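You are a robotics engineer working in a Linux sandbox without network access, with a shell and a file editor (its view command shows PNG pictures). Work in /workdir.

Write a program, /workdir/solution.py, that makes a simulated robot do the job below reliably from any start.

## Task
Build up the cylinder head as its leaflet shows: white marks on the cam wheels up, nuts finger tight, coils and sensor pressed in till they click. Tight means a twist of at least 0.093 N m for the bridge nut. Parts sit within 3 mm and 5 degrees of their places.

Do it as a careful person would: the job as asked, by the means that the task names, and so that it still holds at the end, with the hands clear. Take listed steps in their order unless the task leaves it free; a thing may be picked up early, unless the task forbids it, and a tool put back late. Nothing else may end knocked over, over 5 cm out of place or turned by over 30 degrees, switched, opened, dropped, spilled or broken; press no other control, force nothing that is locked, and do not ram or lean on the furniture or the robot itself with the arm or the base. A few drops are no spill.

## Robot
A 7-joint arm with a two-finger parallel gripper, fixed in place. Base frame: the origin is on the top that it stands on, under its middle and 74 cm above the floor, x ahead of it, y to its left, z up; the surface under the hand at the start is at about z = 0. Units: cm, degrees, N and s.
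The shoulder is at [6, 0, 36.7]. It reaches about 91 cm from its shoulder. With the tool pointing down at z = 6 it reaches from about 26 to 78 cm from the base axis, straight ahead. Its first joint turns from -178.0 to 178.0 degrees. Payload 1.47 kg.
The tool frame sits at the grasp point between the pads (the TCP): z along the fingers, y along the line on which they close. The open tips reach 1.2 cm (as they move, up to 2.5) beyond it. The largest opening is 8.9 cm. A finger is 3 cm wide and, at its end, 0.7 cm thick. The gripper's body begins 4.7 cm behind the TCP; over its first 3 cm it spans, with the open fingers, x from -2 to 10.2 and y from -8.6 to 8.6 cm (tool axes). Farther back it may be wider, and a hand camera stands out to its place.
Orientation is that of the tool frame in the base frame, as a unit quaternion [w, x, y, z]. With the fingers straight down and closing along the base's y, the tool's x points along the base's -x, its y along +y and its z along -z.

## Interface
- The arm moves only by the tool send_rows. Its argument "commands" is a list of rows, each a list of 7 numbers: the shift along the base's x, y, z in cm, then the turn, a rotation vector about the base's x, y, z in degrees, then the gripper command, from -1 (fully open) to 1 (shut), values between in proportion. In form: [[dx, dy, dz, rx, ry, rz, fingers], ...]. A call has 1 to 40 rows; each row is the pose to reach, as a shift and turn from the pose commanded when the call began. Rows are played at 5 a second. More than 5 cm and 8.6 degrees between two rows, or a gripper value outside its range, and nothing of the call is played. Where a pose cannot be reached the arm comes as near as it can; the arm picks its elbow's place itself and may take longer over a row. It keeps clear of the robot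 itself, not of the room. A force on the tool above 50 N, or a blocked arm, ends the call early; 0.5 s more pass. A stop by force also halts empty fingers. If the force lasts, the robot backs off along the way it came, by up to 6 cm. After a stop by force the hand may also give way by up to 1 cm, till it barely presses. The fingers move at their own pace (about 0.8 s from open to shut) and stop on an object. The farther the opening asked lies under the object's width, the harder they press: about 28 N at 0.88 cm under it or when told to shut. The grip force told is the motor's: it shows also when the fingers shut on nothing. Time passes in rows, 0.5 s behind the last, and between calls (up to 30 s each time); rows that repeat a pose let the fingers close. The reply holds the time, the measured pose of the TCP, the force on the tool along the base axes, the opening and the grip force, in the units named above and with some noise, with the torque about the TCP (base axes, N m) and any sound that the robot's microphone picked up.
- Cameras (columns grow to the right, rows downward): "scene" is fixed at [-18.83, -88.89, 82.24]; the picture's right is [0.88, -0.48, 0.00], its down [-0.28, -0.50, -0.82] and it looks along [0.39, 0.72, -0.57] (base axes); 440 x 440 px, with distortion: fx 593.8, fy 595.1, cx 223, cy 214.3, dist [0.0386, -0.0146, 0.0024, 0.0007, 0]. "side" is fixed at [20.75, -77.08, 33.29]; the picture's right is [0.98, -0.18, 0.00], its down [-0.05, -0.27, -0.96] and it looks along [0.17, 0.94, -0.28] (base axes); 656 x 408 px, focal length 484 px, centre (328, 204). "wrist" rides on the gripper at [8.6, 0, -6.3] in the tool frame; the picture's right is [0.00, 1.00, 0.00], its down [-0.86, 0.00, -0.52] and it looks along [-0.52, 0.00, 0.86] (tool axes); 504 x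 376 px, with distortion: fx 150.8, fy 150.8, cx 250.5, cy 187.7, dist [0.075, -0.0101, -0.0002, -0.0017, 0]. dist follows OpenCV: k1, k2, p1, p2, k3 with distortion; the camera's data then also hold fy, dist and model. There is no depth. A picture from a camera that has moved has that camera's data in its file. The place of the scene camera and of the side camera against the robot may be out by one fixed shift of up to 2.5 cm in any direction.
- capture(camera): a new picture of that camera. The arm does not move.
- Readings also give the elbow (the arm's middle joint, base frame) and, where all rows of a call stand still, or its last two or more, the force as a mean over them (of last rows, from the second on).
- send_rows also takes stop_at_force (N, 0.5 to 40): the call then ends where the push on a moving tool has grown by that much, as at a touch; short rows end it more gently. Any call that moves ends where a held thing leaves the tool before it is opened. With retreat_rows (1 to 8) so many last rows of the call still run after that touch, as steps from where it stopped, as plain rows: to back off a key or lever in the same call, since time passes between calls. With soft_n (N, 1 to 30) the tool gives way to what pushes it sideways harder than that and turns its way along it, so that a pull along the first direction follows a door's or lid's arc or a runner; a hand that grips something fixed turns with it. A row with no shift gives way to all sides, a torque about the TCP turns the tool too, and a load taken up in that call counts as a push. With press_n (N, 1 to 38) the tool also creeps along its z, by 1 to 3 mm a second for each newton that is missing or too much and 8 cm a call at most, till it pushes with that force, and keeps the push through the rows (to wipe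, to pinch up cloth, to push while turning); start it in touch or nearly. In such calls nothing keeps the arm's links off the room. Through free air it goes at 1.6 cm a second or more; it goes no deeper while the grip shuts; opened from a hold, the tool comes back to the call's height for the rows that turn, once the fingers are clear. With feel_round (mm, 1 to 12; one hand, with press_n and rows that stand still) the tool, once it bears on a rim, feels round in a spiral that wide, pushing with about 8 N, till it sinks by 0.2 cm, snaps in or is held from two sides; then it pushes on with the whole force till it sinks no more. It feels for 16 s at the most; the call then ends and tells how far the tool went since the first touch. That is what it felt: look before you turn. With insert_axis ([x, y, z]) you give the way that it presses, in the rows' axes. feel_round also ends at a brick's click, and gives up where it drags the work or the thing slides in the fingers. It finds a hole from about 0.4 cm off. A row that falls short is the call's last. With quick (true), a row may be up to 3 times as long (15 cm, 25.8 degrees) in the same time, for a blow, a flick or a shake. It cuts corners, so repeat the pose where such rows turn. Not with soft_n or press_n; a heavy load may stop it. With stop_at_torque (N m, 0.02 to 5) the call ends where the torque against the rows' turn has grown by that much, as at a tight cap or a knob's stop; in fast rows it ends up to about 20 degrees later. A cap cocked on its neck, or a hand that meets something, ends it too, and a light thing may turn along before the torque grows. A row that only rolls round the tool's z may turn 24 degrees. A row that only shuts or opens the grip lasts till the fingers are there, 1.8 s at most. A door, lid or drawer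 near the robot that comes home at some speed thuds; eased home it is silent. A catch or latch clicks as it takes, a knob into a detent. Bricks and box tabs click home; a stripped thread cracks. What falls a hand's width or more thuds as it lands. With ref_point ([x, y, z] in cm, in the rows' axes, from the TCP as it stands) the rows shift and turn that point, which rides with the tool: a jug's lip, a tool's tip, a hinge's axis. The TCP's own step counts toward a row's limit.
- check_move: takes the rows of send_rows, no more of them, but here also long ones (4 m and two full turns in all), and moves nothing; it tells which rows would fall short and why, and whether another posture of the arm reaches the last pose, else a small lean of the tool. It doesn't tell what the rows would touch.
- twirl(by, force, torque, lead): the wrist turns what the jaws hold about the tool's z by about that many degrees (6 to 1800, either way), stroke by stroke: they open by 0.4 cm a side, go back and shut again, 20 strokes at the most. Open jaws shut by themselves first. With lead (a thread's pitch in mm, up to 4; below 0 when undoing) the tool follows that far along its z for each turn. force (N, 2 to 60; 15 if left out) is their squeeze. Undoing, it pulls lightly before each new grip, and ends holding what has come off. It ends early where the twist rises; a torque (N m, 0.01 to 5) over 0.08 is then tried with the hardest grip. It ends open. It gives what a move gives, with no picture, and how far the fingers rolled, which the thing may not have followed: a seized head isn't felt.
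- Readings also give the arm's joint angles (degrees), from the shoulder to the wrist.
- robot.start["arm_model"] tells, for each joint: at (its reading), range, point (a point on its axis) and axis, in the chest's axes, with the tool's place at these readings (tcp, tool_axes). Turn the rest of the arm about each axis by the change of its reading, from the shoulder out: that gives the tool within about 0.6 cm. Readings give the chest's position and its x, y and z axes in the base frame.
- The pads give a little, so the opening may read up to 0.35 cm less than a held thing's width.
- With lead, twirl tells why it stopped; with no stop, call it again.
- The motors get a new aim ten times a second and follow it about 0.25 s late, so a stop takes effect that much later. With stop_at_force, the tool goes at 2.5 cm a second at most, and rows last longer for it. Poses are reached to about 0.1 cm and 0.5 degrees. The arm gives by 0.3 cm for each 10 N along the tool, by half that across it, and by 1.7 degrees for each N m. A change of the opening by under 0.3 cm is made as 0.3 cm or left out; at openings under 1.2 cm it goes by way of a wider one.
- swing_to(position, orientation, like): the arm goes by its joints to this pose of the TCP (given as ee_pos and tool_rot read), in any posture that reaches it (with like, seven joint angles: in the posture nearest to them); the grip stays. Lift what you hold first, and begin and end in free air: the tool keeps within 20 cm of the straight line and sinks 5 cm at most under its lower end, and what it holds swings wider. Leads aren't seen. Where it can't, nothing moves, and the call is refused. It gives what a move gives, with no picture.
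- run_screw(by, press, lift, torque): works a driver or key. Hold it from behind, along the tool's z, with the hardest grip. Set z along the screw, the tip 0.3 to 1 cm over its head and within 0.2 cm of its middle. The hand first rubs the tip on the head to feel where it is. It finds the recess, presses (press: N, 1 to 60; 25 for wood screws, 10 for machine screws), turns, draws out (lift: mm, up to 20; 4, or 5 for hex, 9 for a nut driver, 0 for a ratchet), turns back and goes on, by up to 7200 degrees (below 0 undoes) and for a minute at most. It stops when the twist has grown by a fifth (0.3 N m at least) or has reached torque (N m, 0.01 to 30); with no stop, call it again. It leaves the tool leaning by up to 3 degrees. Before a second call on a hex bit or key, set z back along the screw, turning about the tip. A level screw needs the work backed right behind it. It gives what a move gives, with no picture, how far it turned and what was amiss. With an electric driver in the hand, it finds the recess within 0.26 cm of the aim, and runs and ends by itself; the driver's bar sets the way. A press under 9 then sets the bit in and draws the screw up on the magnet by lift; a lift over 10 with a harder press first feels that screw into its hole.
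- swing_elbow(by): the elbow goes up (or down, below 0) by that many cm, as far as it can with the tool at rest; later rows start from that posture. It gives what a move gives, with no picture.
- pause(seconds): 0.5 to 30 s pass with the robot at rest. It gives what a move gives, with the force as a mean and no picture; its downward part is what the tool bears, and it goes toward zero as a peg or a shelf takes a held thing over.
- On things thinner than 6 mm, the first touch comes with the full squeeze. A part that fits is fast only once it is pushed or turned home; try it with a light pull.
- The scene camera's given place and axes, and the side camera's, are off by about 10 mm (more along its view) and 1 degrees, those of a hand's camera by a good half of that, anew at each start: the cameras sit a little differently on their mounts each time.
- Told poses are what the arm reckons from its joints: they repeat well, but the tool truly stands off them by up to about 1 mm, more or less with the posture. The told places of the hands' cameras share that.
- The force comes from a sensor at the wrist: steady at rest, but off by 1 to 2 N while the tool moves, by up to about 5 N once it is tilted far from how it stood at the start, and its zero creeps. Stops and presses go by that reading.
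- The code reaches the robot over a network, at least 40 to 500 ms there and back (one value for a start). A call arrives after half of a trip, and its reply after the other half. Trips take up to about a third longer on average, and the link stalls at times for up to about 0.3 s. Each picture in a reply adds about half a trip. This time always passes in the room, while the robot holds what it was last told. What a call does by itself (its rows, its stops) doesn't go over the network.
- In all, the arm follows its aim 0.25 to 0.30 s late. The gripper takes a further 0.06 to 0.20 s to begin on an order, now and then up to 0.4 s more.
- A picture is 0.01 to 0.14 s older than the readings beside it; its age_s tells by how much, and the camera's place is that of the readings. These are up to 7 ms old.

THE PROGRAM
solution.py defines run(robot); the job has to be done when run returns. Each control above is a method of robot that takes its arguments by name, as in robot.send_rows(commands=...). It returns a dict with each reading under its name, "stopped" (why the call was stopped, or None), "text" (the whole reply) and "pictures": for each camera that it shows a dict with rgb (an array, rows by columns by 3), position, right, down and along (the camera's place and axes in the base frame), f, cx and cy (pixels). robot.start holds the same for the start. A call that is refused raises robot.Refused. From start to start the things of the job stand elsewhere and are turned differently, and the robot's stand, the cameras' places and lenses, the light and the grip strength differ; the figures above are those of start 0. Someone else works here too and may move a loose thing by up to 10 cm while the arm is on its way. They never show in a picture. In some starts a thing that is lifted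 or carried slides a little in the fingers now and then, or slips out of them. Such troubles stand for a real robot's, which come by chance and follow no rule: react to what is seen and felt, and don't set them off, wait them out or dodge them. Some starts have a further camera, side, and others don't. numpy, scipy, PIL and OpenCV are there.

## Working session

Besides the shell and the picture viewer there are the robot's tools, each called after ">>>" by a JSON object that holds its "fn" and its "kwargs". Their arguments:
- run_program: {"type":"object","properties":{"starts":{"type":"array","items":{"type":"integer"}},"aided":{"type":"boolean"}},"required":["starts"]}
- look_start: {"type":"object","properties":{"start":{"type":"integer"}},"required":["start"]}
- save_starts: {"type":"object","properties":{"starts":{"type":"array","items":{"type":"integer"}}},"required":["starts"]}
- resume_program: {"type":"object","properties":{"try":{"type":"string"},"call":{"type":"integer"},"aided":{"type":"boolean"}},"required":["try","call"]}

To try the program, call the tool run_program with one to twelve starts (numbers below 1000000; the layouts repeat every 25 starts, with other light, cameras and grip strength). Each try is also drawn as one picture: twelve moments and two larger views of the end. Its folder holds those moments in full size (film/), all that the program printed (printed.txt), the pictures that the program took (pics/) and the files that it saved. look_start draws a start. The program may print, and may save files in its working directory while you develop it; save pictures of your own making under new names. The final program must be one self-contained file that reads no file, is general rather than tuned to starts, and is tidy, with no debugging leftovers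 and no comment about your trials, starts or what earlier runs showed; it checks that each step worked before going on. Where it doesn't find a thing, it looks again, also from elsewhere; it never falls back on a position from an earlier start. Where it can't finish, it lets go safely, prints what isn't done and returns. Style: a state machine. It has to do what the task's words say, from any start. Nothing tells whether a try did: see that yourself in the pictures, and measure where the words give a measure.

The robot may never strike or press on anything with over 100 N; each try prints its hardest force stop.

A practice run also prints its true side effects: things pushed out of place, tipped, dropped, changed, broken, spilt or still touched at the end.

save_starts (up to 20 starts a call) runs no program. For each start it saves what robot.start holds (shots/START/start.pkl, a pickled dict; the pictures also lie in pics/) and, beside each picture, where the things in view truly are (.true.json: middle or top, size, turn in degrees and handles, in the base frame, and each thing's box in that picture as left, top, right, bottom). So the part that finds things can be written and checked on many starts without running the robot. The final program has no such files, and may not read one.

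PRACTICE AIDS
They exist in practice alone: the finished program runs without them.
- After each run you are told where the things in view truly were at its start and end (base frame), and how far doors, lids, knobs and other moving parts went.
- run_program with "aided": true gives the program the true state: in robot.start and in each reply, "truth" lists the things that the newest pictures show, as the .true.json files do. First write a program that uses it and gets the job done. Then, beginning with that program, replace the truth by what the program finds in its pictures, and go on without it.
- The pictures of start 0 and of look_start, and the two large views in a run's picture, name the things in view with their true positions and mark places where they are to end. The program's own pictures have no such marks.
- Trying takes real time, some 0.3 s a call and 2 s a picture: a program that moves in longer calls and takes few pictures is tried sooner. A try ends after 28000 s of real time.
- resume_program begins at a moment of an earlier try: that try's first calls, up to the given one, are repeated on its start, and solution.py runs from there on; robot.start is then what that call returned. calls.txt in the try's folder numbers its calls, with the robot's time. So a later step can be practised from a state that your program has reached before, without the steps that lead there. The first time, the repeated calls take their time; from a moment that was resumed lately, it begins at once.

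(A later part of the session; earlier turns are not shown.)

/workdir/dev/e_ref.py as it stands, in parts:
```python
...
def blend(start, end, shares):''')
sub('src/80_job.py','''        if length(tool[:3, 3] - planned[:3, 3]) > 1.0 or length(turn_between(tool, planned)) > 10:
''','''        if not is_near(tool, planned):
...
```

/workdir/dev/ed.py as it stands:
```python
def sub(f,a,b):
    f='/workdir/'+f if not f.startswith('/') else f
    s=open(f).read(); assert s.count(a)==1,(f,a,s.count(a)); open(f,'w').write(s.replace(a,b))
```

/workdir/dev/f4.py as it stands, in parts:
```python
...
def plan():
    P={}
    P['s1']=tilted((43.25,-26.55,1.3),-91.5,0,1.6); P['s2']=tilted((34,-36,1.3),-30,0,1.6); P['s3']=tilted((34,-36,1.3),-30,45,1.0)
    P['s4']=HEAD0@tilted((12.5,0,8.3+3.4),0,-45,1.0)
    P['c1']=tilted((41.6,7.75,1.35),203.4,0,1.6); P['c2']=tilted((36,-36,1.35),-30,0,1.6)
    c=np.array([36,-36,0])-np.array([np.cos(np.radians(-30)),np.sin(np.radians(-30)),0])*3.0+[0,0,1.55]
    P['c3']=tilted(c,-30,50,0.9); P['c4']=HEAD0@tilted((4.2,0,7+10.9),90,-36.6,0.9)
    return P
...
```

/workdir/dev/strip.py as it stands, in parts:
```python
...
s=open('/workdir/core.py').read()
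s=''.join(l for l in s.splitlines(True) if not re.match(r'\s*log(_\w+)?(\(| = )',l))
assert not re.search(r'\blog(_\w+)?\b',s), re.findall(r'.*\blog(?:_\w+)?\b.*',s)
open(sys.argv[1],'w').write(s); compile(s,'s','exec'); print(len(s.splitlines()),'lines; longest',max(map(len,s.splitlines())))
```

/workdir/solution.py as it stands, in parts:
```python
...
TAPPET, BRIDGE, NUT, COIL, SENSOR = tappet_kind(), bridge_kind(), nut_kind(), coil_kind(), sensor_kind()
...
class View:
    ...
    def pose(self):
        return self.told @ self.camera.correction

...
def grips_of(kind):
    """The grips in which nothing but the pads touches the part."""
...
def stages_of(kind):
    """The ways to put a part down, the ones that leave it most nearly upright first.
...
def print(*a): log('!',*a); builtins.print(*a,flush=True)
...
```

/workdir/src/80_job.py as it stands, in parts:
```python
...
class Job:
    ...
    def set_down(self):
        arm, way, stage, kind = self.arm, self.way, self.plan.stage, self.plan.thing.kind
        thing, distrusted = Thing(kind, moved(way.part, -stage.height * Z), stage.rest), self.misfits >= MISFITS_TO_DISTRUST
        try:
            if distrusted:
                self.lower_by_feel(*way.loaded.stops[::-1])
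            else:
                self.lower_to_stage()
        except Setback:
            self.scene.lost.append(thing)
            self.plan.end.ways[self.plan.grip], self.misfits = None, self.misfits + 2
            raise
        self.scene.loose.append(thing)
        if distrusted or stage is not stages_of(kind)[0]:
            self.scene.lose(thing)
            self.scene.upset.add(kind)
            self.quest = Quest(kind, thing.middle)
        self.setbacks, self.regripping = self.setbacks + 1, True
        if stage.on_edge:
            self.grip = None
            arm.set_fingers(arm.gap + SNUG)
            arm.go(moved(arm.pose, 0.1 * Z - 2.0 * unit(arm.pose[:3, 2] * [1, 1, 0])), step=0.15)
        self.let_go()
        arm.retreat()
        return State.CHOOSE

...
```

View /workdir/v/a.png

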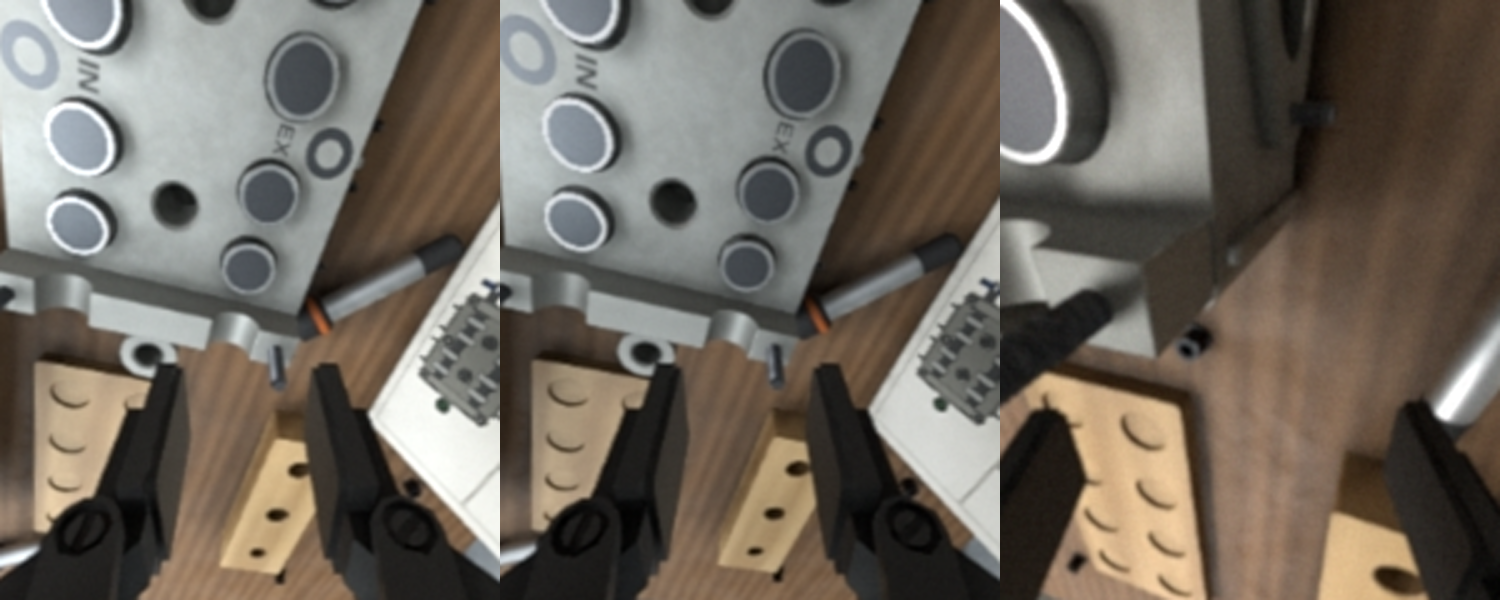

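```bash
cd /workdir && for f in runs/0[45]*/log.txt; do grep -B1 "examined tappet" $f | grep -v "^--" | paste - - | grep "^  ends" | awk -v f=$f '{print $8, $2, $3, $10, $6, f}'; done | grep -v start134 | sort -n | awk '{printf "%s top %s foot %s sc %s n%s %s\n",$1,$2,$3,$4,$5,$6}' | cut -c1-90
```

```text
0.00 top 0.01 foot 0.06 sc 0.76 n5 runs/041_start148/log.txt
0.00 top 0.02 foot 0.06 sc 0.69 n5 runs/045_start216/log.txt
0.00 top 0.02 foot 0.06 sc 0.72 n5 runs/045_start216/log.txt
0.00 top 0.02 foot 0.06 sc 0.73 n5 runs/045_start216/log.txt
0.00 top 0.02 foot 0.06 sc 0.73 n5 runs/048_start305/log.txt
0.00 top 0.02 foot 0.06 sc 0.77 n5 runs/041_start130/log.txt
0.00 top 0.02 foot 0.06 sc 0.79 n5 runs/045_start218/log.txt
0.00 top 0.02 foot 0.06 sc 0.80 n4 runs/045_start218/log.txt
0.00 top 0.02 foot 0.06 sc 0.81 n4 runs/045_start214/log.txt
0.00 top 0.02 foot 0.06 sc 0.81 n5 runs/049_start311/log.txt
0.00 top 0.02 foot 0.06 sc 0.91 n5 runs/045_start206/log.txt
0.00 top 0.05 foot 0.06 sc 0.88 n5 runs/045_start206/log.txt
0.00 top 0.06 foot 0.01 sc 0.82 n4 runs/045_start217/log.txt
0.00 top 0.06 foot 0.02 sc 0.76 n2 runs/049_start306/log.txt
0.00 top 0.06 foot 0.03 sc 0.74 n4 runs/049_start311/log.txt
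90.00 top 0.02 foot 0.06 sc 0.55 n2 runs/052_start337/log.txt
90.00 top 0.02 foot 0.12 sc 0.45 n4 runs/053_start337/log.txt
90.00 top 0.03 foot 0.06 sc 0.44 n3 runs/053_start337/log.txt
90.00 top 0.03 foot 0.10 sc 0.52 n5 runs/045_start219/log.txt
90.00 top 0.04 foot 0.03 sc 0.46 n5 runs/053_start337/log.txt
90.00 top 0.04 foot 0.12 sc 0.52 n5 runs/048_start305/log.txt
90.00 top 0.06 foot 0.01 sc 0.57 n2 runs/052_start337/log.txt
90.00 top 0.06 foot 0.02 sc 0.51 n2 runs/052_start337/log.txt
90.00 top 0.06 foot 0.02 sc 0.55 n2 runs/052_start337/log.txt
90.00 top 0.06 foot 0.09 sc 0.34 n5 runs/055_start331/log.txt
90.00 top 0.06 foot 0.09 sc 0.48 n3 runs/050_start318/log.txt
90.00 top 0.09 foot 0.04 sc 0.53 n5 runs/045_start219/log.txt
90.00 top 0.10 foot 0.02 sc 0.41 n5 runs/054_start337/log.txt
90.00 top 0.10 foot 0.03 sc 0.50 n5 runs/045_start219/log.txt
90.00 top 0.14 foot 0.02 sc 0.47 n5 runs/050_start318/log.txt
180.00 top 0.06 foot 0.06 sc 0.86 n3 runs/054_start337/log.txt
180.00 top 0.09 foot 0.06 sc 0.74 n6 runs/045_start219/log.txt
180.00 top 0.18 foot 0.06 sc 0.59 n4 runs/045_start219/log.txt
```

```bash
cd /workdir/dev && python3 - <<'EOF'
from ed import sub
sub('src/80_job.py','''        if distrusted or stage is not stages_of(kind)[0]:
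''','''        stood_up = kind is TAPPET and self.plan.start.pose[2, 2] < 0.9  # its two ends are told apart best from above
        if distrusted or stood_up or stage is not stages_of(kind)[0]:
''')
EOF
cd /workdir && grep -n "Transfer(" src/*.py | cut -c1-170; grep -n "plan.start\b" src/*.py | cut -c1-150; ./build.sh && python3 dev/strip.py /workdir/solution.py && awk 'length>134' solution.py | wc -l && cp -r src src_056 && cp solution.py final_056.py && python3 -c "
import importlib.util as u; s=u.spec_from_file_location('s','solution.py'); m=u.module_from_spec(s); import sys; sys.modules['s']=m; s.loader.exec_module(m); print(len(m.grips_of(m.TAPPET)))"; diff final_051.py solution.py
```

```text
src/64_plans.py:141:                    best, limit = Transfer(thing, grip, start, place, cost + STAGING_COST + 2 * stage.height, stage), cost
src/64_plans.py:281:        best = Transfer(thing, grip, start, end, cost) if grip else best
src/80_job.py:302:            way = plan.start.way(plan.grip)
src/80_job.py:308:            plan.start.reject(plan.grip)
src/80_job.py:324:        view, held = arm.look(), Thing(thing.kind, thing.pose @ inverse(plan.start.pose) @ way.part)
src/80_job.py:417:        stood_up = kind is TAPPET and self.plan.start.pose[2, 2] < 0.9  # its two ends are told apart best from above
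2988 solution.py
2953 lines; longest 134
0
168
1447c1447,1448
<     TAPPET: [Section(2.8, (0, 2.6), SLANTS[:7], (1.15, 1.55, 2.1), (0.3, 1.25), frames=(shift(), flipped(2.6)))],
---
>     TAPPET: [Section(2.8, (0, 2.6), SLANTS[:7], (1.15, 1.55, 2.1), (0.3, 1.25), frames=(shift(), flipped(2.6))),
>              Section(2.6, (-1.0, 1.0), (0,), (0.8, 1.55, 2.3), (-0.9, -0.4), frames=(shift(z=1.3) @ turn(X, 90.0),), cost=0.5)],
1703a1705,1708
>     def tries_at(self, thing):
>         """How often a grip has been tried where the thing lies."""
>         return sum(length(spot - thing.middle) < 1.5 for spot in self.picks)
> 
1971c1976,1977
<             points, stroke = contacts[k] + np.array([0.3 * Z - 0.25 * ways[k]]), offsets[k] - 0.6 * Z
---
>             ridge = np.outer([0, -0.45, 0.45], radii[ball[k]] * lying_axis(thing))
>             points, stroke = contacts[k] + 0.4 * Z + np.r_[[-0.25 * ways[k]], ridge], offsets[k] - 0.7 * Z
1994c2000
<                   if other not in parts and other.kind in SECTIONS and ball_room(thing.pose, thing.kind.balls, other.solids) < 5
---
>                   if other not in parts and other.kind in SECTIONS and length(other.middle - thing.middle) < 15 + other.kind.size
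1999c2005
<                  if not tight or sum(length(spot - thing.middle) < 1.5 for spot in scene.picks) < 3)
---
>                  if not tight or scene.tries_at(thing) < 3)
2507,2508c2513,2514
<         colours = Evidence(views, STAND + solids).bears_out(seen)
<         if seen.score * max(colours, 0.33) > 0.2 and has_room(seen, STAND + solids):
---
>         colours, clear_from_afar = Evidence(views, STAND + solids).bears_out(seen), thing.score > STOCK[kind][1]
>         if seen.score * max(colours, 0.33) > (0.12 if clear_from_afar else 0.2) and has_room(seen, STAND + solids):
2622a2629
>             self.scene.barred += [tool] * (self.scene.tries_at(thing) > 1)
2721c2728,2729
<         if distrusted or stage is not stages_of(kind)[0]:
---
>         stood_up = kind is TAPPET and self.plan.start.pose[2, 2] < 0.9  # its two ends are told apart best from above
>         if distrusted or stood_up or stage is not stages_of(kind)[0]:
```

>>> {"fn": "run_program", "kwargs": {"starts": [345,346,347,348,349,350,351,352,353,354,355,356]}}

```text
start 345: the program ran to its end; ended at 3440 s after 1988 calls; force stops 1, the hardest at 50 N; side effects: none; picture: runs/056_start345/film.png
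truly, at the start (base frame, cm): cylinder head middle [28.0, 18.3, 6.3], turned -90.0 degrees; bucket tappet middle [15.8, -29.9, 1.3], turned -35.0 degrees; bucket tappet middle [43.2, 16.1, 1.3], turned 62.0 degrees; bucket tappet middle [35.2, -13.5, 1.3], turned 8.0 degrees; bucket tappet middle [56.9, -6.1, 1.3], turned 50.0 degrees; bucket tappet middle [42.7, 2.6, 1.3], turned -174.0 degrees; bucket tappet middle [34.0, -5.4, 1.3], turned -158.0 degrees; bucket tappet middle [34.3, 1.8, 1.3], turned 173.0 degrees; bucket tappet middle [12.4, -23.7, 1.3], turned 79.0 degrees; inlet camshaft middle [30.8, 58.6, 4.0], turned -102.0 degrees; exhaust camshaft middle [53.7, 57.1, 2.3], turned 72.0 degrees; bearing bridge middle [30.5, 36.6, 1.1], turned -106.0 degrees; bearing bridge middle [4.7, 52.5, 1.1], turned -18.0 degrees; bridge nut middle [52.9, -20.8, 0.7], turned 132.0 degrees; bridge nut middle [27.0, -30.5, 0.7], turned 114.0 degrees; bridge nut middle [43.6, -31.2, 0.7], turned 156.0 degrees
truly, at the end (base frame, cm): cylinder head middle [28.0, 18.3, 6.3], turned -90.0 degrees; bucket tappet middle [23.8, 17.7, 6.7], turned 62.0 degrees; bucket tappet middle [23.8, 26.1, 6.7], turned 91.0 degrees; bucket tappet middle [32.2, 22.3, 6.7], turned -101.0 degrees; bucket tappet middle [23.8, 22.3, 6.7], turned 158.0 degrees; bucket tappet middle [32.2, 26.1, 6.7], turned -27.0 degrees; bucket tappet middle [32.2, 17.7, 6.7], turned 115.0 degrees; bucket tappet middle [23.8, 13.9, 6.7], turned -79.0 degrees; bucket tappet middle [32.2, 13.9, 6.7], turned -114.0 degrees; inlet camshaft middle [23.8, 22.0, 9.6], turned -90.0 degrees; exhaust camshaft middle [32.2, 21.9, 9.6], turned -90.0 degrees; bearing bridge middle [28.0, 10.4, 10.7], turned 90.0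 degrees; bearing bridge middle [28.1, 29.5, 10.7], turned -90.0 degrees; bridge nut middle [21.4, 10.5, 12.4], turned 141.0 degrees; bridge nut middle [34.6, 10.5, 12.4], turned -64.0 degrees; bridge nut middle [34.7, 29.5, 12.4], turned -97.0 degrees
pick: the tappet is not where it was
The cylinder head is built up.

start 346: the program ran to its end; ended at 3146 s after 2096 calls; force stops 0; side effects: none; picture: runs/056_start346/film.png
truly, at the start (base frame, cm): cylinder head middle [26.2, 19.8, 6.3], turned -91.0 degrees; bucket tappet middle [29.5, 2.8, 1.3], turned -92.0 degrees; bucket tappet middle [35.5, -0.6, 1.3], turned -142.0 degrees; bucket tappet middle [21.5, -16.0, 2.3], turned 90.0 degrees; bucket tappet middle [34.6, -20.5, 1.3], turned -134.0 degrees; bucket tappet middle [33.8, -10.2, 1.3], turned 148.0 degrees; bucket tappet middle [23.6, -35.8, 1.3], turned 49.0 degrees; bucket tappet middle [51.8, -5.1, 1.3], turned -86.0 degrees; bucket tappet middle [50.5, -27.7, 1.3], turned 162.0 degrees; inlet camshaft middle [31.8, 54.1, 4.0], turned -103.0 degrees; exhaust camshaft middle [53.7, 58.5, 2.3], turned -73.0 degrees; bearing bridge middle [7.6, 35.3, 1.1], turned -137.0 degrees; bearing bridge middle [15.3, 59.4, 1.1], turned 26.0 degrees; bridge nut middle [41.0, 22.5, 0.7], turned 62.0 degrees; bridge nut middle [14.9, 2.6, 0.7], turned -166.0 degrees; bridge nut middle [33.5, -15.1, 0.7], turned 107.0 degrees
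truly, at the end (base frame, cm): cylinder head middle [26.2, 19.8, 6.3], turned -91.0 degrees; bucket tappet middle [21.9, 15.5, 6.7], turned 6.0 degrees; bucket tappet middle [30.4, 19.1, 6.7], turned 113.0 degrees; bucket tappet middle [30.3, 15.3, 6.7], turned -138.0 degrees; bucket tappet middle [22.1, 23.9, 6.7], turned -67.0 degrees; bucket tappet middle [22.0, 19.3, 6.7], turned -157.0 degrees; bucket tappet middle [22.2, 27.7, 6.7], turned 96.0 degrees; bucket tappet middle [30.6, 27.5, 6.7], turned -68.0 degrees; bucket tappet middle [30.5, 23.7, 6.7], turned -70.0 degrees; inlet camshaft middle [22.1, 23.5, 9.6], turned -91.0 degrees; exhaust camshaft middle [30.5, 23.4, 9.6], turned -91.0 degrees; bearing bridge middle [26.5, 31.0, 10.7], turned 89.0 degrees; bearing bridge middle [26.1, 12.0, 10.7], turned -92.0 degrees; bridge nut middle [19.8, 31.1, 12.4], turned 64.0 degrees; bridge nut middle [19.5, 12.1, 12.4], turned 55.0 degrees; bridge nut middle [33.0, 30.9, 12.4], turned -101.0 degrees
carry: the arm was stopped: the held thing left the tool; the commanded pose is now the measured one
The cylinder head is built up.

start 347: the program ran to its end; ended at 3100 s after 1930 calls; force stops 0; side effects: none; picture: runs/056_start347/film.png
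truly, at the start (base frame, cm): cylinder head middle [33.0, 1.2, 6.3], turned -140.0 degrees; bucket tappet middle [-8.3, -25.5, 1.3], turned 175.0 degrees; bucket tappet middle [27.8, -22.7, 1.3], turned -111.0 degrees; bucket tappet middle [8.5, -18.5, 2.3], turned 39.0 degrees; bucket tappet middle [14.6, -35.3, 1.3], turned -13.0 degrees; bucket tappet middle [2.4, -32.9, 1.3], turned 91.0 degrees; bucket tappet middle [22.5, -24.7, 1.3], turned 136.0 degrees; bucket tappet middle [35.9, -46.2, 1.3], turned -88.0 degrees; bucket tappet middle [19.1, -31.3, 1.3], turned 148.0 degrees; inlet camshaft middle [67.8, 19.4, 4.0], turned -119.0 degrees; exhaust camshaft middle [75.9, 14.9, 4.0], turned -119.0 degrees; bearing bridge middle [55.8, 26.9, 1.1], turned -51.0 degrees; bearing bridge middle [44.2, 20.3, 1.1], turned 33.0 degrees; bridge nut middle [35.9, -22.4, 0.7], turned -152.0 degrees; bridge nut middle [33.8, -17.8, 0.7], turned -21.0 degrees; bridge nut middle [40.5, -19.7, 0.7], turned 126.0 degrees
truly, at the end (base frame, cm): cylinder head middle [33.0, 1.2, 6.3], turned -140.0 degrees; bucket tappet middle [35.2, -2.4, 6.7], turned -41.0 degrees; bucket tappet middle [38.8, 0.5, 6.7], turned -170.0 degrees; bucket tappet middle [32.3, -4.8, 6.7], turned 159.0 degrees; bucket tappet middle [36.3, 9.4, 6.7], turned 92.0 degrees; bucket tappet middle [33.4, 7.0, 6.7], turned 105.0 degrees; bucket tappet middle [29.8, 4.1, 6.7], turned 104.0 degrees; bucket tappet middle [26.9, 1.7, 6.7], turned 74.0 degrees; bucket tappet middle [41.7, 3.0, 6.7], turned -115.0 degrees; inlet camshaft middle [33.2, 6.8, 9.6], turned -140.0 degrees; exhaust camshaft middle [38.6, 0.4, 9.6], turned -140.0 degrees; bearing bridge middle [27.0, -3.8, 10.7], turned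 -140.0 degrees; bearing bridge middle [41.7, 8.3, 10.7], turned -141.0 degrees; bridge nut middle [45.8, 3.3, 12.4], turned 20.0 degrees; bridge nut middle [22.8, 1.3, 12.4], turned -165.0 degrees; bridge nut middle [31.2, -8.8, 12.4], turned -115.0 degrees
pick: the sensor lies differently
pick: the sensor is not where it was
The cylinder head is built up.

start 348: the program ran to its end; ended at 3090 s after 1953 calls; force stops 0; side effects: none; picture: runs/056_start348/film.png
truly, at the start (base frame, cm): cylinder head middle [34.4, 14.1, 6.3], turned 92.0 degrees; bucket tappet middle [18.9, 9.4, 1.3], turned -10.0 degrees; bucket tappet middle [27.5, -2.4, 1.3], turned 29.0 degrees; bucket tappet middle [5.8, -32.7, 1.3], turned -33.0 degrees; bucket tappet middle [33.1, -30.3, 1.3], turned -56.0 degrees; bucket tappet middle [37.0, -8.6, 1.3], turned 169.0 degrees; bucket tappet middle [33.6, -38.1, 1.3], turned -177.0 degrees; bucket tappet middle [46.5, -43.7, 1.3], turned 48.0 degrees; bucket tappet middle [28.5, -36.8, 1.3], turned -1.0 degrees; inlet camshaft middle [31.7, 42.9, 4.0], turned -99.0 degrees; exhaust camshaft middle [52.0, 48.4, 2.3], turned 71.0 degrees; bearing bridge middle [22.1, 40.5, 1.1], turned 0.0 degrees; bearing bridge middle [11.9, 34.3, 1.1], turned 144.0 degrees; bridge nut middle [38.6, -1.8, 0.7], turned -130.0 degrees; bridge nut middle [13.6, -41.7, 0.7], turned 101.0 degrees; bridge nut middle [22.8, -6.9, 0.7], turned 4.0 degrees
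truly, at the end (base frame, cm): cylinder head middle [34.4, 14.1, 6.3], turned 92.0 degrees; bucket tappet middle [30.0, 18.3, 6.7], turned -97.0 degrees; bucket tappet middle [38.4, 18.7, 6.7], turned 24.0 degrees; bucket tappet middle [30.4, 10.0, 6.7], turned -147.0 degrees; bucket tappet middle [30.5, 6.2, 6.7], turned 34.0 degrees; bucket tappet middle [38.5, 14.9, 6.7], turned 24.0 degrees; bucket tappet middle [38.8, 10.3, 6.7], turned 63.0 degrees; bucket tappet middle [30.2, 14.5, 6.7], turned 116.0 degrees; bucket tappet middle [38.9, 6.5, 6.7], turned 11.0 degrees; inlet camshaft middle [38.7, 10.6, 9.6], turned 92.0 degrees; exhaust camshaft middle [30.3, 10.3, 9.6], turned 92.0 degrees; bearing bridge middle [34.9, 2.9, 10.7], turned -87.0 degrees; bearing bridge middle [34.0, 21.9, 10.7], turned 92.0 degrees; bridge nut middle [40.6, 22.2, 12.4], turned -3.0 degrees; bridge nut middle [41.4, 3.2, 12.4], turned 9.0 degrees; bridge nut middle [27.4, 21.6, 12.4], turned -30.0 degrees
pick: can't multiply sequence by non-int of type 'numpy.bool'
The cylinder head is built up.

start 349: the program ran to its end; ended at 2867 s after 1823 calls; force stops 0; side effects: none; picture: runs/056_start349/film.png
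truly, at the start (base frame, cm): cylinder head middle [27.5, 23.8, 6.3], turned -78.0 degrees; bucket tappet middle [37.7, 4.7, 1.3], turned 107.0 degrees; bucket tappet middle [35.0, -22.1, 1.3], turned 119.0 degrees; bucket tappet middle [26.5, -30.5, 1.3], turned 166.0 degrees; bucket tappet middle [9.7, -28.2, 1.3], turned -71.0 degrees; bucket tappet middle [36.0, -30.3, 1.3], turned -109.0 degrees; bucket tappet middle [35.1, -13.1, 1.3], turned 67.0 degrees; bucket tappet middle [44.3, 10.2, 1.3], turned -91.0 degrees; bucket tappet middle [21.3, 3.1, 1.3], turned 169.0 degrees; inlet camshaft middle [20.5, 58.1, 2.3], turned 0.0 degrees; exhaust camshaft middle [51.1, 63.1, 2.2], turned 140.0 degrees; bearing bridge middle [12.8, 50.2, 1.1], turned -74.0 degrees; bearing bridge middle [3.9, 27.4, 1.1], turned 166.0 degrees; bridge nut middle [46.5, -32.7, 0.7], turned -25.0 degrees; bridge nut middle [29.2, 6.7, 0.7], turned 44.0 degrees; bridge nut middle [49.8, -19.0, 0.7], turned -11.0 degrees
truly, at the end (base frame, cm): cylinder head middle [27.5, 23.7, 6.3], turned -78.0 degrees; bucket tappet middle [23.5, 22.3, 6.7], turned 84.0 degrees; bucket tappet middle [30.8, 28.5, 6.7], turned -7.0 degrees; bucket tappet middle [22.6, 26.8, 6.7], turned -57.0 degrees; bucket tappet middle [31.7, 24.0, 6.7], turned -162.0 degrees; bucket tappet middle [21.8, 30.5, 6.7], turned -169.0 degrees; bucket tappet middle [32.5, 20.3, 6.7], turned -51.0 degrees; bucket tappet middle [30.0, 32.3, 6.7], turned 78.0 degrees; bucket tappet middle [24.3, 18.6, 6.7], turned -82.0 degrees; inlet camshaft middle [22.6, 26.6, 9.6], turned -78.0 degrees; exhaust camshaft middle [30.9, 28.1, 9.6], turned -78.0 degrees; bearing bridge middle [25.3, 34.7, 10.7], turned 101.0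 degrees; bearing bridge middle [29.1, 16.0, 10.7], turned 102.0 degrees; bridge nut middle [52.6, 2.8, 1.1], turned -7.0 degrees; bridge nut middle [31.7, 36.0, 12.4], turned -101.0 degrees; bridge nut middle [18.8, 33.4, 12.4], turned 156.0 degrees
pick: the tappet is not where it was
pick: the arm was stopped: stopped in row 4: the held thing left the tool; the commanded pose is now the measured one
carry: the arm was stopped: the held thing left the tool; the commanded pose is now the measured one
examine: no nut is where one seemed to be
pick: the nut lies differently
choose: the nut cannot be taken to its seat
examine: no nut is where one seemed to be
choose: zero-size array to reduction operation maximum which has no identity
choose: zero-size array to reduction operation maximum which has no identity
choose: zero-size array to reduction operation maximum which has no identity
choose: zero-size array to reduction operation maximum which has no identity
choose: zero-size array to reduction operation maximum which has no identity
choose: zero-size array to reduction operation maximum which has no identity
choose: zero-size array to reduction operation maximum which has no identity
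choose: zero-size array to reduction operation maximum which has no identity
choose: zero-size array to reduction operation maximum which has no identity
choose: zero-size array to reduction operation maximum which has no identity
choose: zero-size array to reduction operation maximum which has no identity
choose: zero-size array to reduction operation maximum which has no identity
choose: zero-size array to reduction operation maximum which has no identity
choose: zero-size array to reduction operation maximum which has no identity
Not done: not fitted: nut, coil, coil, sensor

start 350: the program ran to its end; ended at 4151 s after 2788 calls; force stops 0; side effects: none; picture: runs/056_start350/film.png
truly, at the start (base frame, cm): cylinder head middle [28.0, 18.3, 6.3], turned -90.0 degrees; bucket tappet middle [42.9, 1.4, 1.3], turned 63.0 degrees; bucket tappet middle [27.9, -31.1, 1.3], turned 45.0 degrees; bucket tappet middle [21.5, -22.0, 2.3], turned 42.0 degrees; bucket tappet middle [34.5, -15.9, 1.3], turned -17.0 degrees; bucket tappet middle [33.8, -4.0, 1.3], turned -166.0 degrees; bucket tappet middle [29.0, 1.7, 1.3], turned 43.0 degrees; bucket tappet middle [22.1, -32.4, 1.3], turned -42.0 degrees; bucket tappet middle [56.7, -5.3, 1.3], turned 19.0 degrees; inlet camshaft middle [30.5, 57.1, 4.0], turned -81.0 degrees; exhaust camshaft middle [39.6, 58.6, 4.0], turned -81.0 degrees; bearing bridge middle [16.1, 50.4, 1.1], turned 133.0 degrees; bearing bridge middle [15.5, 38.2, 1.1], turned -67.0 degrees; bridge nut middle [44.3, 19.4, 0.7], turned -124.0 degrees; bridge nut middle [50.5, -16.6, 0.7], turned -129.0 degrees; bridge nut middle [51.7, -6.0, 0.7], turned -33.0 degrees
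truly, at the end (base frame, cm): cylinder head middle [28.0, 18.3, 6.3], turned -90.0 degrees; bucket tappet middle [32.2, 26.1, 6.7], turned -117.0 degrees; bucket tappet middle [23.8, 26.1, 6.7], turned -153.0 degrees; bucket tappet middle [23.8, 13.9, 6.7], turned -132.0 degrees; bucket tappet middle [23.8, 17.7, 6.7], turned 47.0 degrees; bucket tappet middle [32.2, 17.7, 6.7], turned -61.0 degrees; bucket tappet middle [32.2, 13.9, 6.7], turned -166.0 degrees; bucket tappet middle [23.8, 22.3, 6.7], turned 77.0 degrees; bucket tappet middle [32.2, 22.3, 6.7], turned 127.0 degrees; inlet camshaft middle [23.8, 22.0, 9.6], turned -90.0 degrees; exhaust camshaft middle [32.2, 22.0, 9.6], turned -90.0 degrees; bearing bridge middle [27.9, 10.5, 10.7], turned 90.0 degrees; bearing bridge middle [28.0, 29.5, 10.7], turned -90.0 degrees; bridge nut middle [21.4, 29.5, 12.4], turned -51.0 degrees; bridge nut middle [34.6, 29.5, 12.4], turned -167.0 degrees; bridge nut middle [34.6, 10.5, 12.4], turned 10.0 degrees
carry: the arm was stopped: the held thing left the tool; the commanded pose is now the measured one
pick: the arm was stopped: stopped in row 5: the held thing left the tool; the commanded pose is now the measured one
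pick: the tappet is not where it was
carry: the arm was stopped: the held thing left the tool; the commanded pose is now the measured one
examine: no sensor is where one seemed to be
examine: no sensor is where one seemed to be
examine: no sensor is where one seemed to be
examine: no sensor is where one seemed to be
examine: no sensor is where one seemed to be
examine: no sensor is where one seemed to be
examine: no sensor is where one seemed to be
Not done: not fitted: sensor

start 351: the program ran to its end; ended at 3703 s after 2109 calls; force stops 0; side effects: none; picture: runs/056_start351/film.png
truly, at the start (base frame, cm): cylinder head middle [31.7, 4.0, 6.3], turned -91.0 degrees; bucket tappet middle [26.9, -14.3, 1.3], turned 76.0 degrees; bucket tappet middle [31.1, -25.6, 1.3], turned 17.0 degrees; bucket tappet middle [18.6, -40.6, 1.3], turned -94.0 degrees; bucket tappet middle [7.3, -45.1, 1.3], turned 30.0 degrees; bucket tappet middle [35.4, -19.5, 1.3], turned 69.0 degrees; bucket tappet middle [53.2, -34.1, 1.3], turned 49.0 degrees; bucket tappet middle [26.8, -50.1, 1.3], turned 172.0 degrees; bucket tappet middle [36.5, -48.9, 1.3], turned -63.0 degrees; inlet camshaft middle [31.3, 36.7, 4.0], turned -76.0 degrees; exhaust camshaft middle [40.2, 38.8, 4.0], turned -76.0 degrees; bearing bridge middle [8.0, 25.5, 1.1], turned -94.0 degrees; bearing bridge middle [7.1, 37.1, 1.1], turned -59.0 degrees; bridge nut middle [46.7, -48.3, 0.7], turned -170.0 degrees; bridge nut middle [43.3, -12.3, 0.7], turned 89.0 degrees; bridge nut middle [44.1, -19.7, 0.7], turned 157.0 degrees
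truly, at the end (base frame, cm): cylinder head middle [31.7, 4.1, 6.3], turned -91.0 degrees; bucket tappet middle [35.7, -0.4, 6.7], turned -78.0 degrees; bucket tappet middle [27.5, 8.2, 6.7], turned 136.0 degrees; bucket tappet middle [27.6, 11.9, 6.7], turned 74.0 degrees; bucket tappet middle [36.0, 11.8, 6.7], turned 111.0 degrees; bucket tappet middle [35.9, 7.9, 6.7], turned 177.0 degrees; bucket tappet middle [27.4, -0.3, 6.7], turned 5.0 degrees; bucket tappet middle [27.5, 3.6, 6.7], turned -103.0 degrees; bucket tappet middle [35.8, 3.4, 6.7], turned -54.0 degrees; inlet camshaft middle [27.5, 7.8, 9.6], turned -91.0 degrees; exhaust camshaft middle [35.9, 7.7, 9.6], turned -91.0 degrees; bearing bridge middle [31.4, -3.7, 10.7], turned 88.0 degrees; bearing bridge middle [32.0, 15.3, 10.7], turned -91.0 degrees; bridge nut middle [38.5, 15.1, 12.4], turned -102.0 degrees; bridge nut middle [38.1, -3.9, 12.4], turned 155.0 degrees; bridge nut middle [25.3, 15.4, 12.4], turned -90.0 degrees
push: the bridge was pushed out, to be gripped
carry: the arm was stopped: the held thing left the tool; the commanded pose is now the measured one
pick: the coil is not where it was
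The cylinder head is built up.

start 352: the program ran to its end; ended at 3254 s after 2056 calls; force stops 0; side effects: none; picture: runs/056_start352/film.png
truly, at the start (base frame, cm): cylinder head middle [35.1, 4.5, 6.3], turned -45.0 degrees; bucket tappet middle [45.4, -7.6, 1.3], turned -143.0 degrees; bucket tappet middle [54.3, -6.1, 1.3], turned 136.0 degrees; bucket tappet middle [69.3, -20.4, 1.3], turned -164.0 degrees; bucket tappet middle [34.8, -16.4, 1.3], turned 101.0 degrees; bucket tappet middle [53.8, 7.1, 1.3], turned -29.0 degrees; bucket tappet middle [58.0, -9.4, 1.3], turned 35.0 degrees; bucket tappet middle [65.7, -33.2, 1.3], turned -113.0 degrees; bucket tappet middle [82.3, -21.6, 1.3], turned -108.0 degrees; inlet camshaft middle [6.0, 31.1, 4.0], turned -29.0 degrees; exhaust camshaft middle [10.5, 39.2, 4.0], turned -29.0 degrees; bearing bridge middle [17.8, 11.8, 1.1], turned 124.0 degrees; bearing bridge middle [20.3, 47.4, 1.1], turned 55.0 degrees; bridge nut middle [57.4, -38.6, 0.7], turned 20.0 degrees; bridge nut middle [83.9, -12.2, 0.7], turned -146.0 degrees; bridge nut middle [51.4, -2.6, 0.7], turned 94.0 degrees
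truly, at the end (base frame, cm): cylinder head middle [35.2, 4.4, 6.3], turned -45.0 degrees; bucket tappet middle [26.7, 6.9, 6.7], turned -145.0 degrees; bucket tappet middle [29.4, 4.3, 6.7], turned -171.0 degrees; bucket tappet middle [38.6, 6.9, 6.7], turned 17.0 degrees; bucket tappet middle [35.3, 10.2, 6.7], turned -156.0 degrees; bucket tappet middle [32.6, 12.9, 6.7], turned -70.0 degrees; bucket tappet middle [32.7, 1.0, 6.7], turned 130.0 degrees; bucket tappet middle [35.4, -1.7, 6.7], turned -39.0 degrees; bucket tappet middle [41.3, 4.3, 6.7], turned -143.0 degrees; inlet camshaft middle [29.7, 4.0, 9.6], turned -45.0 degrees; exhaust camshaft middle [35.5, 10.0, 9.6], turned -45.0 degrees; bearing bridge middle [27.3, 12.3, 10.7], turned 135.0 degrees; bearing bridge middle [40.8, -1.1, 10.7], turned -45.0 degrees; bridge nut middle [31.9, 17.0, 12.4], turned 100.0 degrees; bridge nut middle [36.1, -5.8, 12.4], turned 9.0 degrees; bridge nut middle [22.6, 7.6, 12.4], turned 113.0 degrees
push: the bridge was pushed out, to be gripped
push: the bridge was pushed out, to be gripped
push: the bridge was pushed out, to be gripped
The cylinder head is built up.

start 353: the program ran to its end; ended at 3486 s after 1945 calls; force stops 0; side effects: none; picture: runs/056_start353/film.png
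truly, at the start (base frame, cm): cylinder head middle [25.6, 18.9, 6.3], turned -88.0 degrees; bucket tappet middle [56.9, -12.8, 1.3], turned 141.0 degrees; bucket tappet middle [23.7, -34.4, 1.3], turned -10.0 degrees; bucket tappet middle [32.6, -17.1, 1.3], turned 71.0 degrees; bucket tappet middle [31.9, -9.8, 1.3], turned 103.0 degrees; bucket tappet middle [50.0, -13.2, 1.3], turned -116.0 degrees; bucket tappet middle [45.1, -36.9, 1.3], turned -9.0 degrees; bucket tappet middle [8.5, -23.8, 1.3], turned -5.0 degrees; bucket tappet middle [39.5, 0.7, 1.3], turned 127.0 degrees; inlet camshaft middle [33.6, 48.0, 4.0], turned -90.0 degrees; exhaust camshaft middle [42.8, 48.0, 4.0], turned -90.0 degrees; bearing bridge middle [1.2, 44.3, 1.1], turned -78.0 degrees; bearing bridge middle [20.8, 38.1, 1.1], turned 91.0 degrees; bridge nut middle [44.3, 17.0, 0.7], turned -79.0 degrees; bridge nut middle [40.5, -3.7, 0.7], turned 176.0 degrees; bridge nut middle [36.2, -11.4, 0.7], turned -20.0 degrees
truly, at the end (base frame, cm): cylinder head middle [25.6, 18.9, 6.3], turned -88.0 degrees; bucket tappet middle [21.4, 18.1, 6.7], turned -94.0 degrees; bucket tappet middle [21.1, 26.5, 6.7], turned 152.0 degrees; bucket tappet middle [29.6, 23.0, 6.7], turned 173.0 degrees; bucket tappet middle [21.5, 14.3, 6.7], turned -171.0 degrees; bucket tappet middle [29.5, 26.8, 6.7], turned 158.0 degrees; bucket tappet middle [29.8, 18.4, 6.7], turned -46.0 degrees; bucket tappet middle [29.9, 14.6, 6.7], turned -24.0 degrees; bucket tappet middle [21.2, 22.7, 6.7], turned 59.0 degrees; inlet camshaft middle [21.2, 22.4, 9.6], turned -88.0 degrees; exhaust camshaft middle [29.7, 22.7, 9.6], turned -88.0 degrees; bearing bridge middle [25.2, 30.1, 10.7], turned 92.0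 degrees; bearing bridge middle [25.8, 11.0, 10.7], turned 92.0 degrees; bridge nut middle [18.6, 29.8, 12.4], turned 38.0 degrees; bridge nut middle [31.8, 30.3, 12.4], turned -80.0 degrees; bridge nut middle [19.2, 10.8, 12.4], turned -143.0 degrees
pick: the arm was stopped: stopped in row 4: the held thing left the tool; the commanded pose is now the measured one
The cylinder head is built up.

start 354: the program ran to its end; ended at 3693 s after 2495 calls; force stops 0; side effects: none; picture: runs/056_start354/film.png
truly, at the start (base frame, cm): cylinder head middle [28.0, 13.3, 6.3], turned -90.0 degrees; bucket tappet middle [35.0, -14.9, 1.3], turned -53.0 degrees; bucket tappet middle [50.9, -14.6, 1.3], turned -90.0 degrees; bucket tappet middle [31.7, -3.2, 1.3], turned -121.0 degrees; bucket tappet middle [35.5, -28.8, 1.3], turned -170.0 degrees; bucket tappet middle [42.0, 0.7, 1.3], turned -27.0 degrees; bucket tappet middle [23.0, -40.8, 1.3], turned 175.0 degrees; bucket tappet middle [36.7, -35.1, 1.3], turned -140.0 degrees; bucket tappet middle [33.2, -21.6, 1.3], turned 4.0 degrees; inlet camshaft middle [36.4, 50.4, 4.0], turned -90.0 degrees; exhaust camshaft middle [55.2, 57.1, 2.3], turned 59.0 degrees; bearing bridge middle [6.9, 41.5, 1.1], turned -104.0 degrees; bearing bridge middle [27.8, 38.7, 1.1], turned 9.0 degrees; bridge nut middle [42.1, 18.4, 0.7], turned -71.0 degrees; bridge nut middle [18.4, -38.6, 0.7], turned 32.0 degrees; bridge nut middle [33.1, -16.9, 0.7], turned 50.0 degrees
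truly, at the end (base frame, cm): cylinder head middle [28.0, 13.3, 6.3], turned -90.0 degrees; bucket tappet middle [23.8, 8.9, 6.7], turned 170.0 degrees; bucket tappet middle [32.1, 17.3, 6.7], turned 65.0 degrees; bucket tappet middle [23.8, 21.1, 6.7], turned -91.0 degrees; bucket tappet middle [23.8, 12.8, 6.7], turned 46.0 degrees; bucket tappet middle [32.2, 21.1, 6.7], turned 101.0 degrees; bucket tappet middle [23.8, 17.4, 6.7], turned -78.0 degrees; bucket tappet middle [32.2, 12.7, 6.7], turned 1.0 degrees; inlet camshaft middle [23.8, 17.0, 9.6], turned -90.0 degrees; exhaust camshaft middle [32.2, 17.0, 9.6], turned -90.0 degrees; bearing bridge middle [27.9, 5.6, 10.7], turned -91.0 degrees; bearing bridge middle [27.9, 24.5, 10.7], turned 90.0 degrees; bridge nut middle [34.6, 5.5, 12.4], turned -142.0 degrees; bridge nut middle [21.4, 24.5, 12.4], turned 145.0 degrees; bridge nut middle [34.6, 24.5, 12.4], turned 83.0 degrees; bridge nut middle [21.4, 5.5, 12.4], turned -170.0 degrees
pick: the arm was stopped: stopped in row 4: the held thing left the tool; the commanded pose is now the measured one
pick: the arm was stopped: stopped in row 2: the held thing left the tool; the commanded pose is now the measured one
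pick: the coil is not where it was
pick: the sensor is not where it was
The cylinder head is built up.

start 355: the program ran to its end; ended at 3450 s after 2145 calls; force stops 0; side effects: none; picture: runs/056_start355/film.png
truly, at the start (base frame, cm): cylinder head middle [28.0, 28.3, 6.3], turned -90.0 degrees; bucket tappet middle [20.0, 12.5, 1.3], turned -76.0 degrees; bucket tappet middle [32.7, 7.9, 1.3], turned -74.0 degrees; bucket tappet middle [17.6, -19.8, 1.3], turned 91.0 degrees; bucket tappet middle [35.1, 2.1, 1.3], turned -107.0 degrees; bucket tappet middle [40.8, 18.5, 1.3], turned -87.0 degrees; bucket tappet middle [27.5, 0.0, 2.3], turned 90.0 degrees; bucket tappet middle [23.5, -21.0, 1.3], turned -34.0 degrees; bucket tappet middle [42.4, 13.5, 1.3], turned -91.0 degrees; inlet camshaft middle [29.8, 60.6, 2.3], turned 88.0 degrees; exhaust camshaft middle [42.8, 68.2, 4.0], turned -83.0 degrees; bearing bridge middle [17.0, 53.4, 1.1], turned -136.0 degrees; bearing bridge middle [13.9, 73.1, 1.1], turned 59.0 degrees; bridge nut middle [59.4, 5.5, 0.7], turned 12.0 degrees; bridge nut middle [25.8, 12.5, 0.7], turned -125.0 degrees; bridge nut middle [51.4, -14.7, 0.7], turned -78.0 degrees
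truly, at the end (base frame, cm): cylinder head middle [28.0, 28.3, 6.3], turned -90.0 degrees; bucket tappet middle [32.2, 23.9, 6.7], turned 0.0 degrees; bucket tappet middle [32.2, 32.3, 6.7], turned 35.0 degrees; bucket tappet middle [32.2, 27.7, 6.7], turned 157.0 degrees; bucket tappet middle [23.8, 32.3, 6.7], turned -18.0 degrees; bucket tappet middle [23.8, 36.1, 6.7], turned -136.0 degrees; bucket tappet middle [23.8, 23.9, 6.7], turned 58.0 degrees; bucket tappet middle [23.8, 27.7, 6.7], turned -72.0 degrees; bucket tappet middle [32.2, 36.1, 6.7], turned -67.0 degrees; inlet camshaft middle [23.8, 32.0, 9.6], turned -90.0 degrees; exhaust camshaft middle [32.2, 32.0, 9.6], turned -90.0 degrees; bearing bridge middle [28.0, 39.5, 10.7], turned 90.0 degrees; bearing bridge middle [28.1, 20.5, 10.7], turned 90.0 degrees; bridge nut middle [34.6, 39.5, 12.4], turned 19.0 degrees; bridge nut middle [34.6, 20.5, 12.4], turned 120.0 degrees; bridge nut middle [21.4, 39.5, 12.4], turned 14.0 degrees
carry: the arm was stopped: the held thing left the tool; the commanded pose is now the measured one
push: the exhaust camshaft was pushed out, to be gripped
push: the exhaust camshaft was pushed out, to be gripped
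The cylinder head is built up.

start 356: the program ran to its end; ended at 1956 s after 1370 calls; force stops 0; side effects: none; picture: runs/056_start356/film.png
truly, at the start (base frame, cm): cylinder head middle [28.0, 8.3, 6.3], turned -90.0 degrees; bucket tappet middle [37.6, -8.0, 1.3], turned 97.0 degrees; bucket tappet middle [34.1, -27.3, 1.3], turned 127.0 degrees; bucket tappet middle [34.7, -18.7, 1.3], turned 111.0 degrees; bucket tappet middle [14.7, -27.4, 1.3], turned -53.0 degrees; bucket tappet middle [43.5, 18.3, 1.3], turned -17.0 degrees; bucket tappet middle [42.7, 10.9, 1.3], turned 42.0 degrees; bucket tappet middle [30.4, -38.9, 1.3], turned -10.0 degrees; bucket tappet middle [18.6, -8.9, 1.3], turned -151.0 degrees; inlet camshaft middle [10.2, 30.0, 2.3], turned 4.0 degrees; exhaust camshaft middle [53.6, 48.0, 2.2], turned 96.0 degrees; bearing bridge middle [18.5, 46.5, 1.1], turned 150.0 degrees; bearing bridge middle [32.7, 25.6, 1.1], turned 95.0 degrees; bridge nut middle [49.6, -15.2, 0.7], turned 155.0 degrees; bridge nut middle [31.1, -7.1, 0.7], turned 10.0 degrees; bridge nut middle [15.1, -37.7, 0.7], turned -171.0 degrees
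truly, at the end (base frame, cm): cylinder head middle [28.0, 8.3, 6.3], turned -90.0 degrees; bucket tappet middle [32.2, 7.7, 6.7], turned -59.0 degrees; bucket tappet middle [32.2, 16.2, 6.7], turned 52.0 degrees; bucket tappet middle [23.8, 7.7, 6.7], turned 171.0 degrees; bucket tappet middle [23.8, 3.9, 6.7], turned -4.0 degrees; bucket tappet middle [23.7, 16.1, 6.7], turned 119.0 degrees; bucket tappet middle [23.8, 12.3, 6.7], turned 18.0 degrees; bucket tappet middle [32.2, 12.3, 6.7], turned -133.0 degrees; bucket tappet middle [32.2, 3.9, 6.7], turned -24.0 degrees; inlet camshaft middle [23.8, 12.0, 9.6], turned -90.0 degrees; exhaust camshaft middle [32.2, 11.5, 10.2], turned -90.0 degrees; bearing bridge middle [16.9, 47.4, 1.0], turned -30.0 degrees; bearing bridge middle [24.2, 39.2, 1.1], turned 155.0 degrees; bridge nut middle [49.6, -15.2, 0.7], turned 155.0 degrees; bridge nut middle [31.1, -7.1, 0.7], turned 10.0 degrees; bridge nut middle [15.1, -37.7, 0.7], turned -171.0 degrees
pick: the arm was stopped: stopped in row 4: the held thing left the tool; the commanded pose is now the measured one
insert: the bridge did not go in
insert: the bridge did not go in
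insert: the bridge did not go in
insert: the bridge did not go in
insert: the bridge did not go in
insert: the bridge did not go in
insert: the bridge did not go in
insert: the bridge did not go in
insert: the bridge did not go in
insert: the bridge did not go in
insert: the bridge did not go in
insert: the bridge did not go in
insert: the bridge did not go in
insert: the bridge did not go in
insert: the bridge did not go in
Not done: not fitted: bridge, bridge, nut, nut, nut, nut, coil, coil, sensor
```

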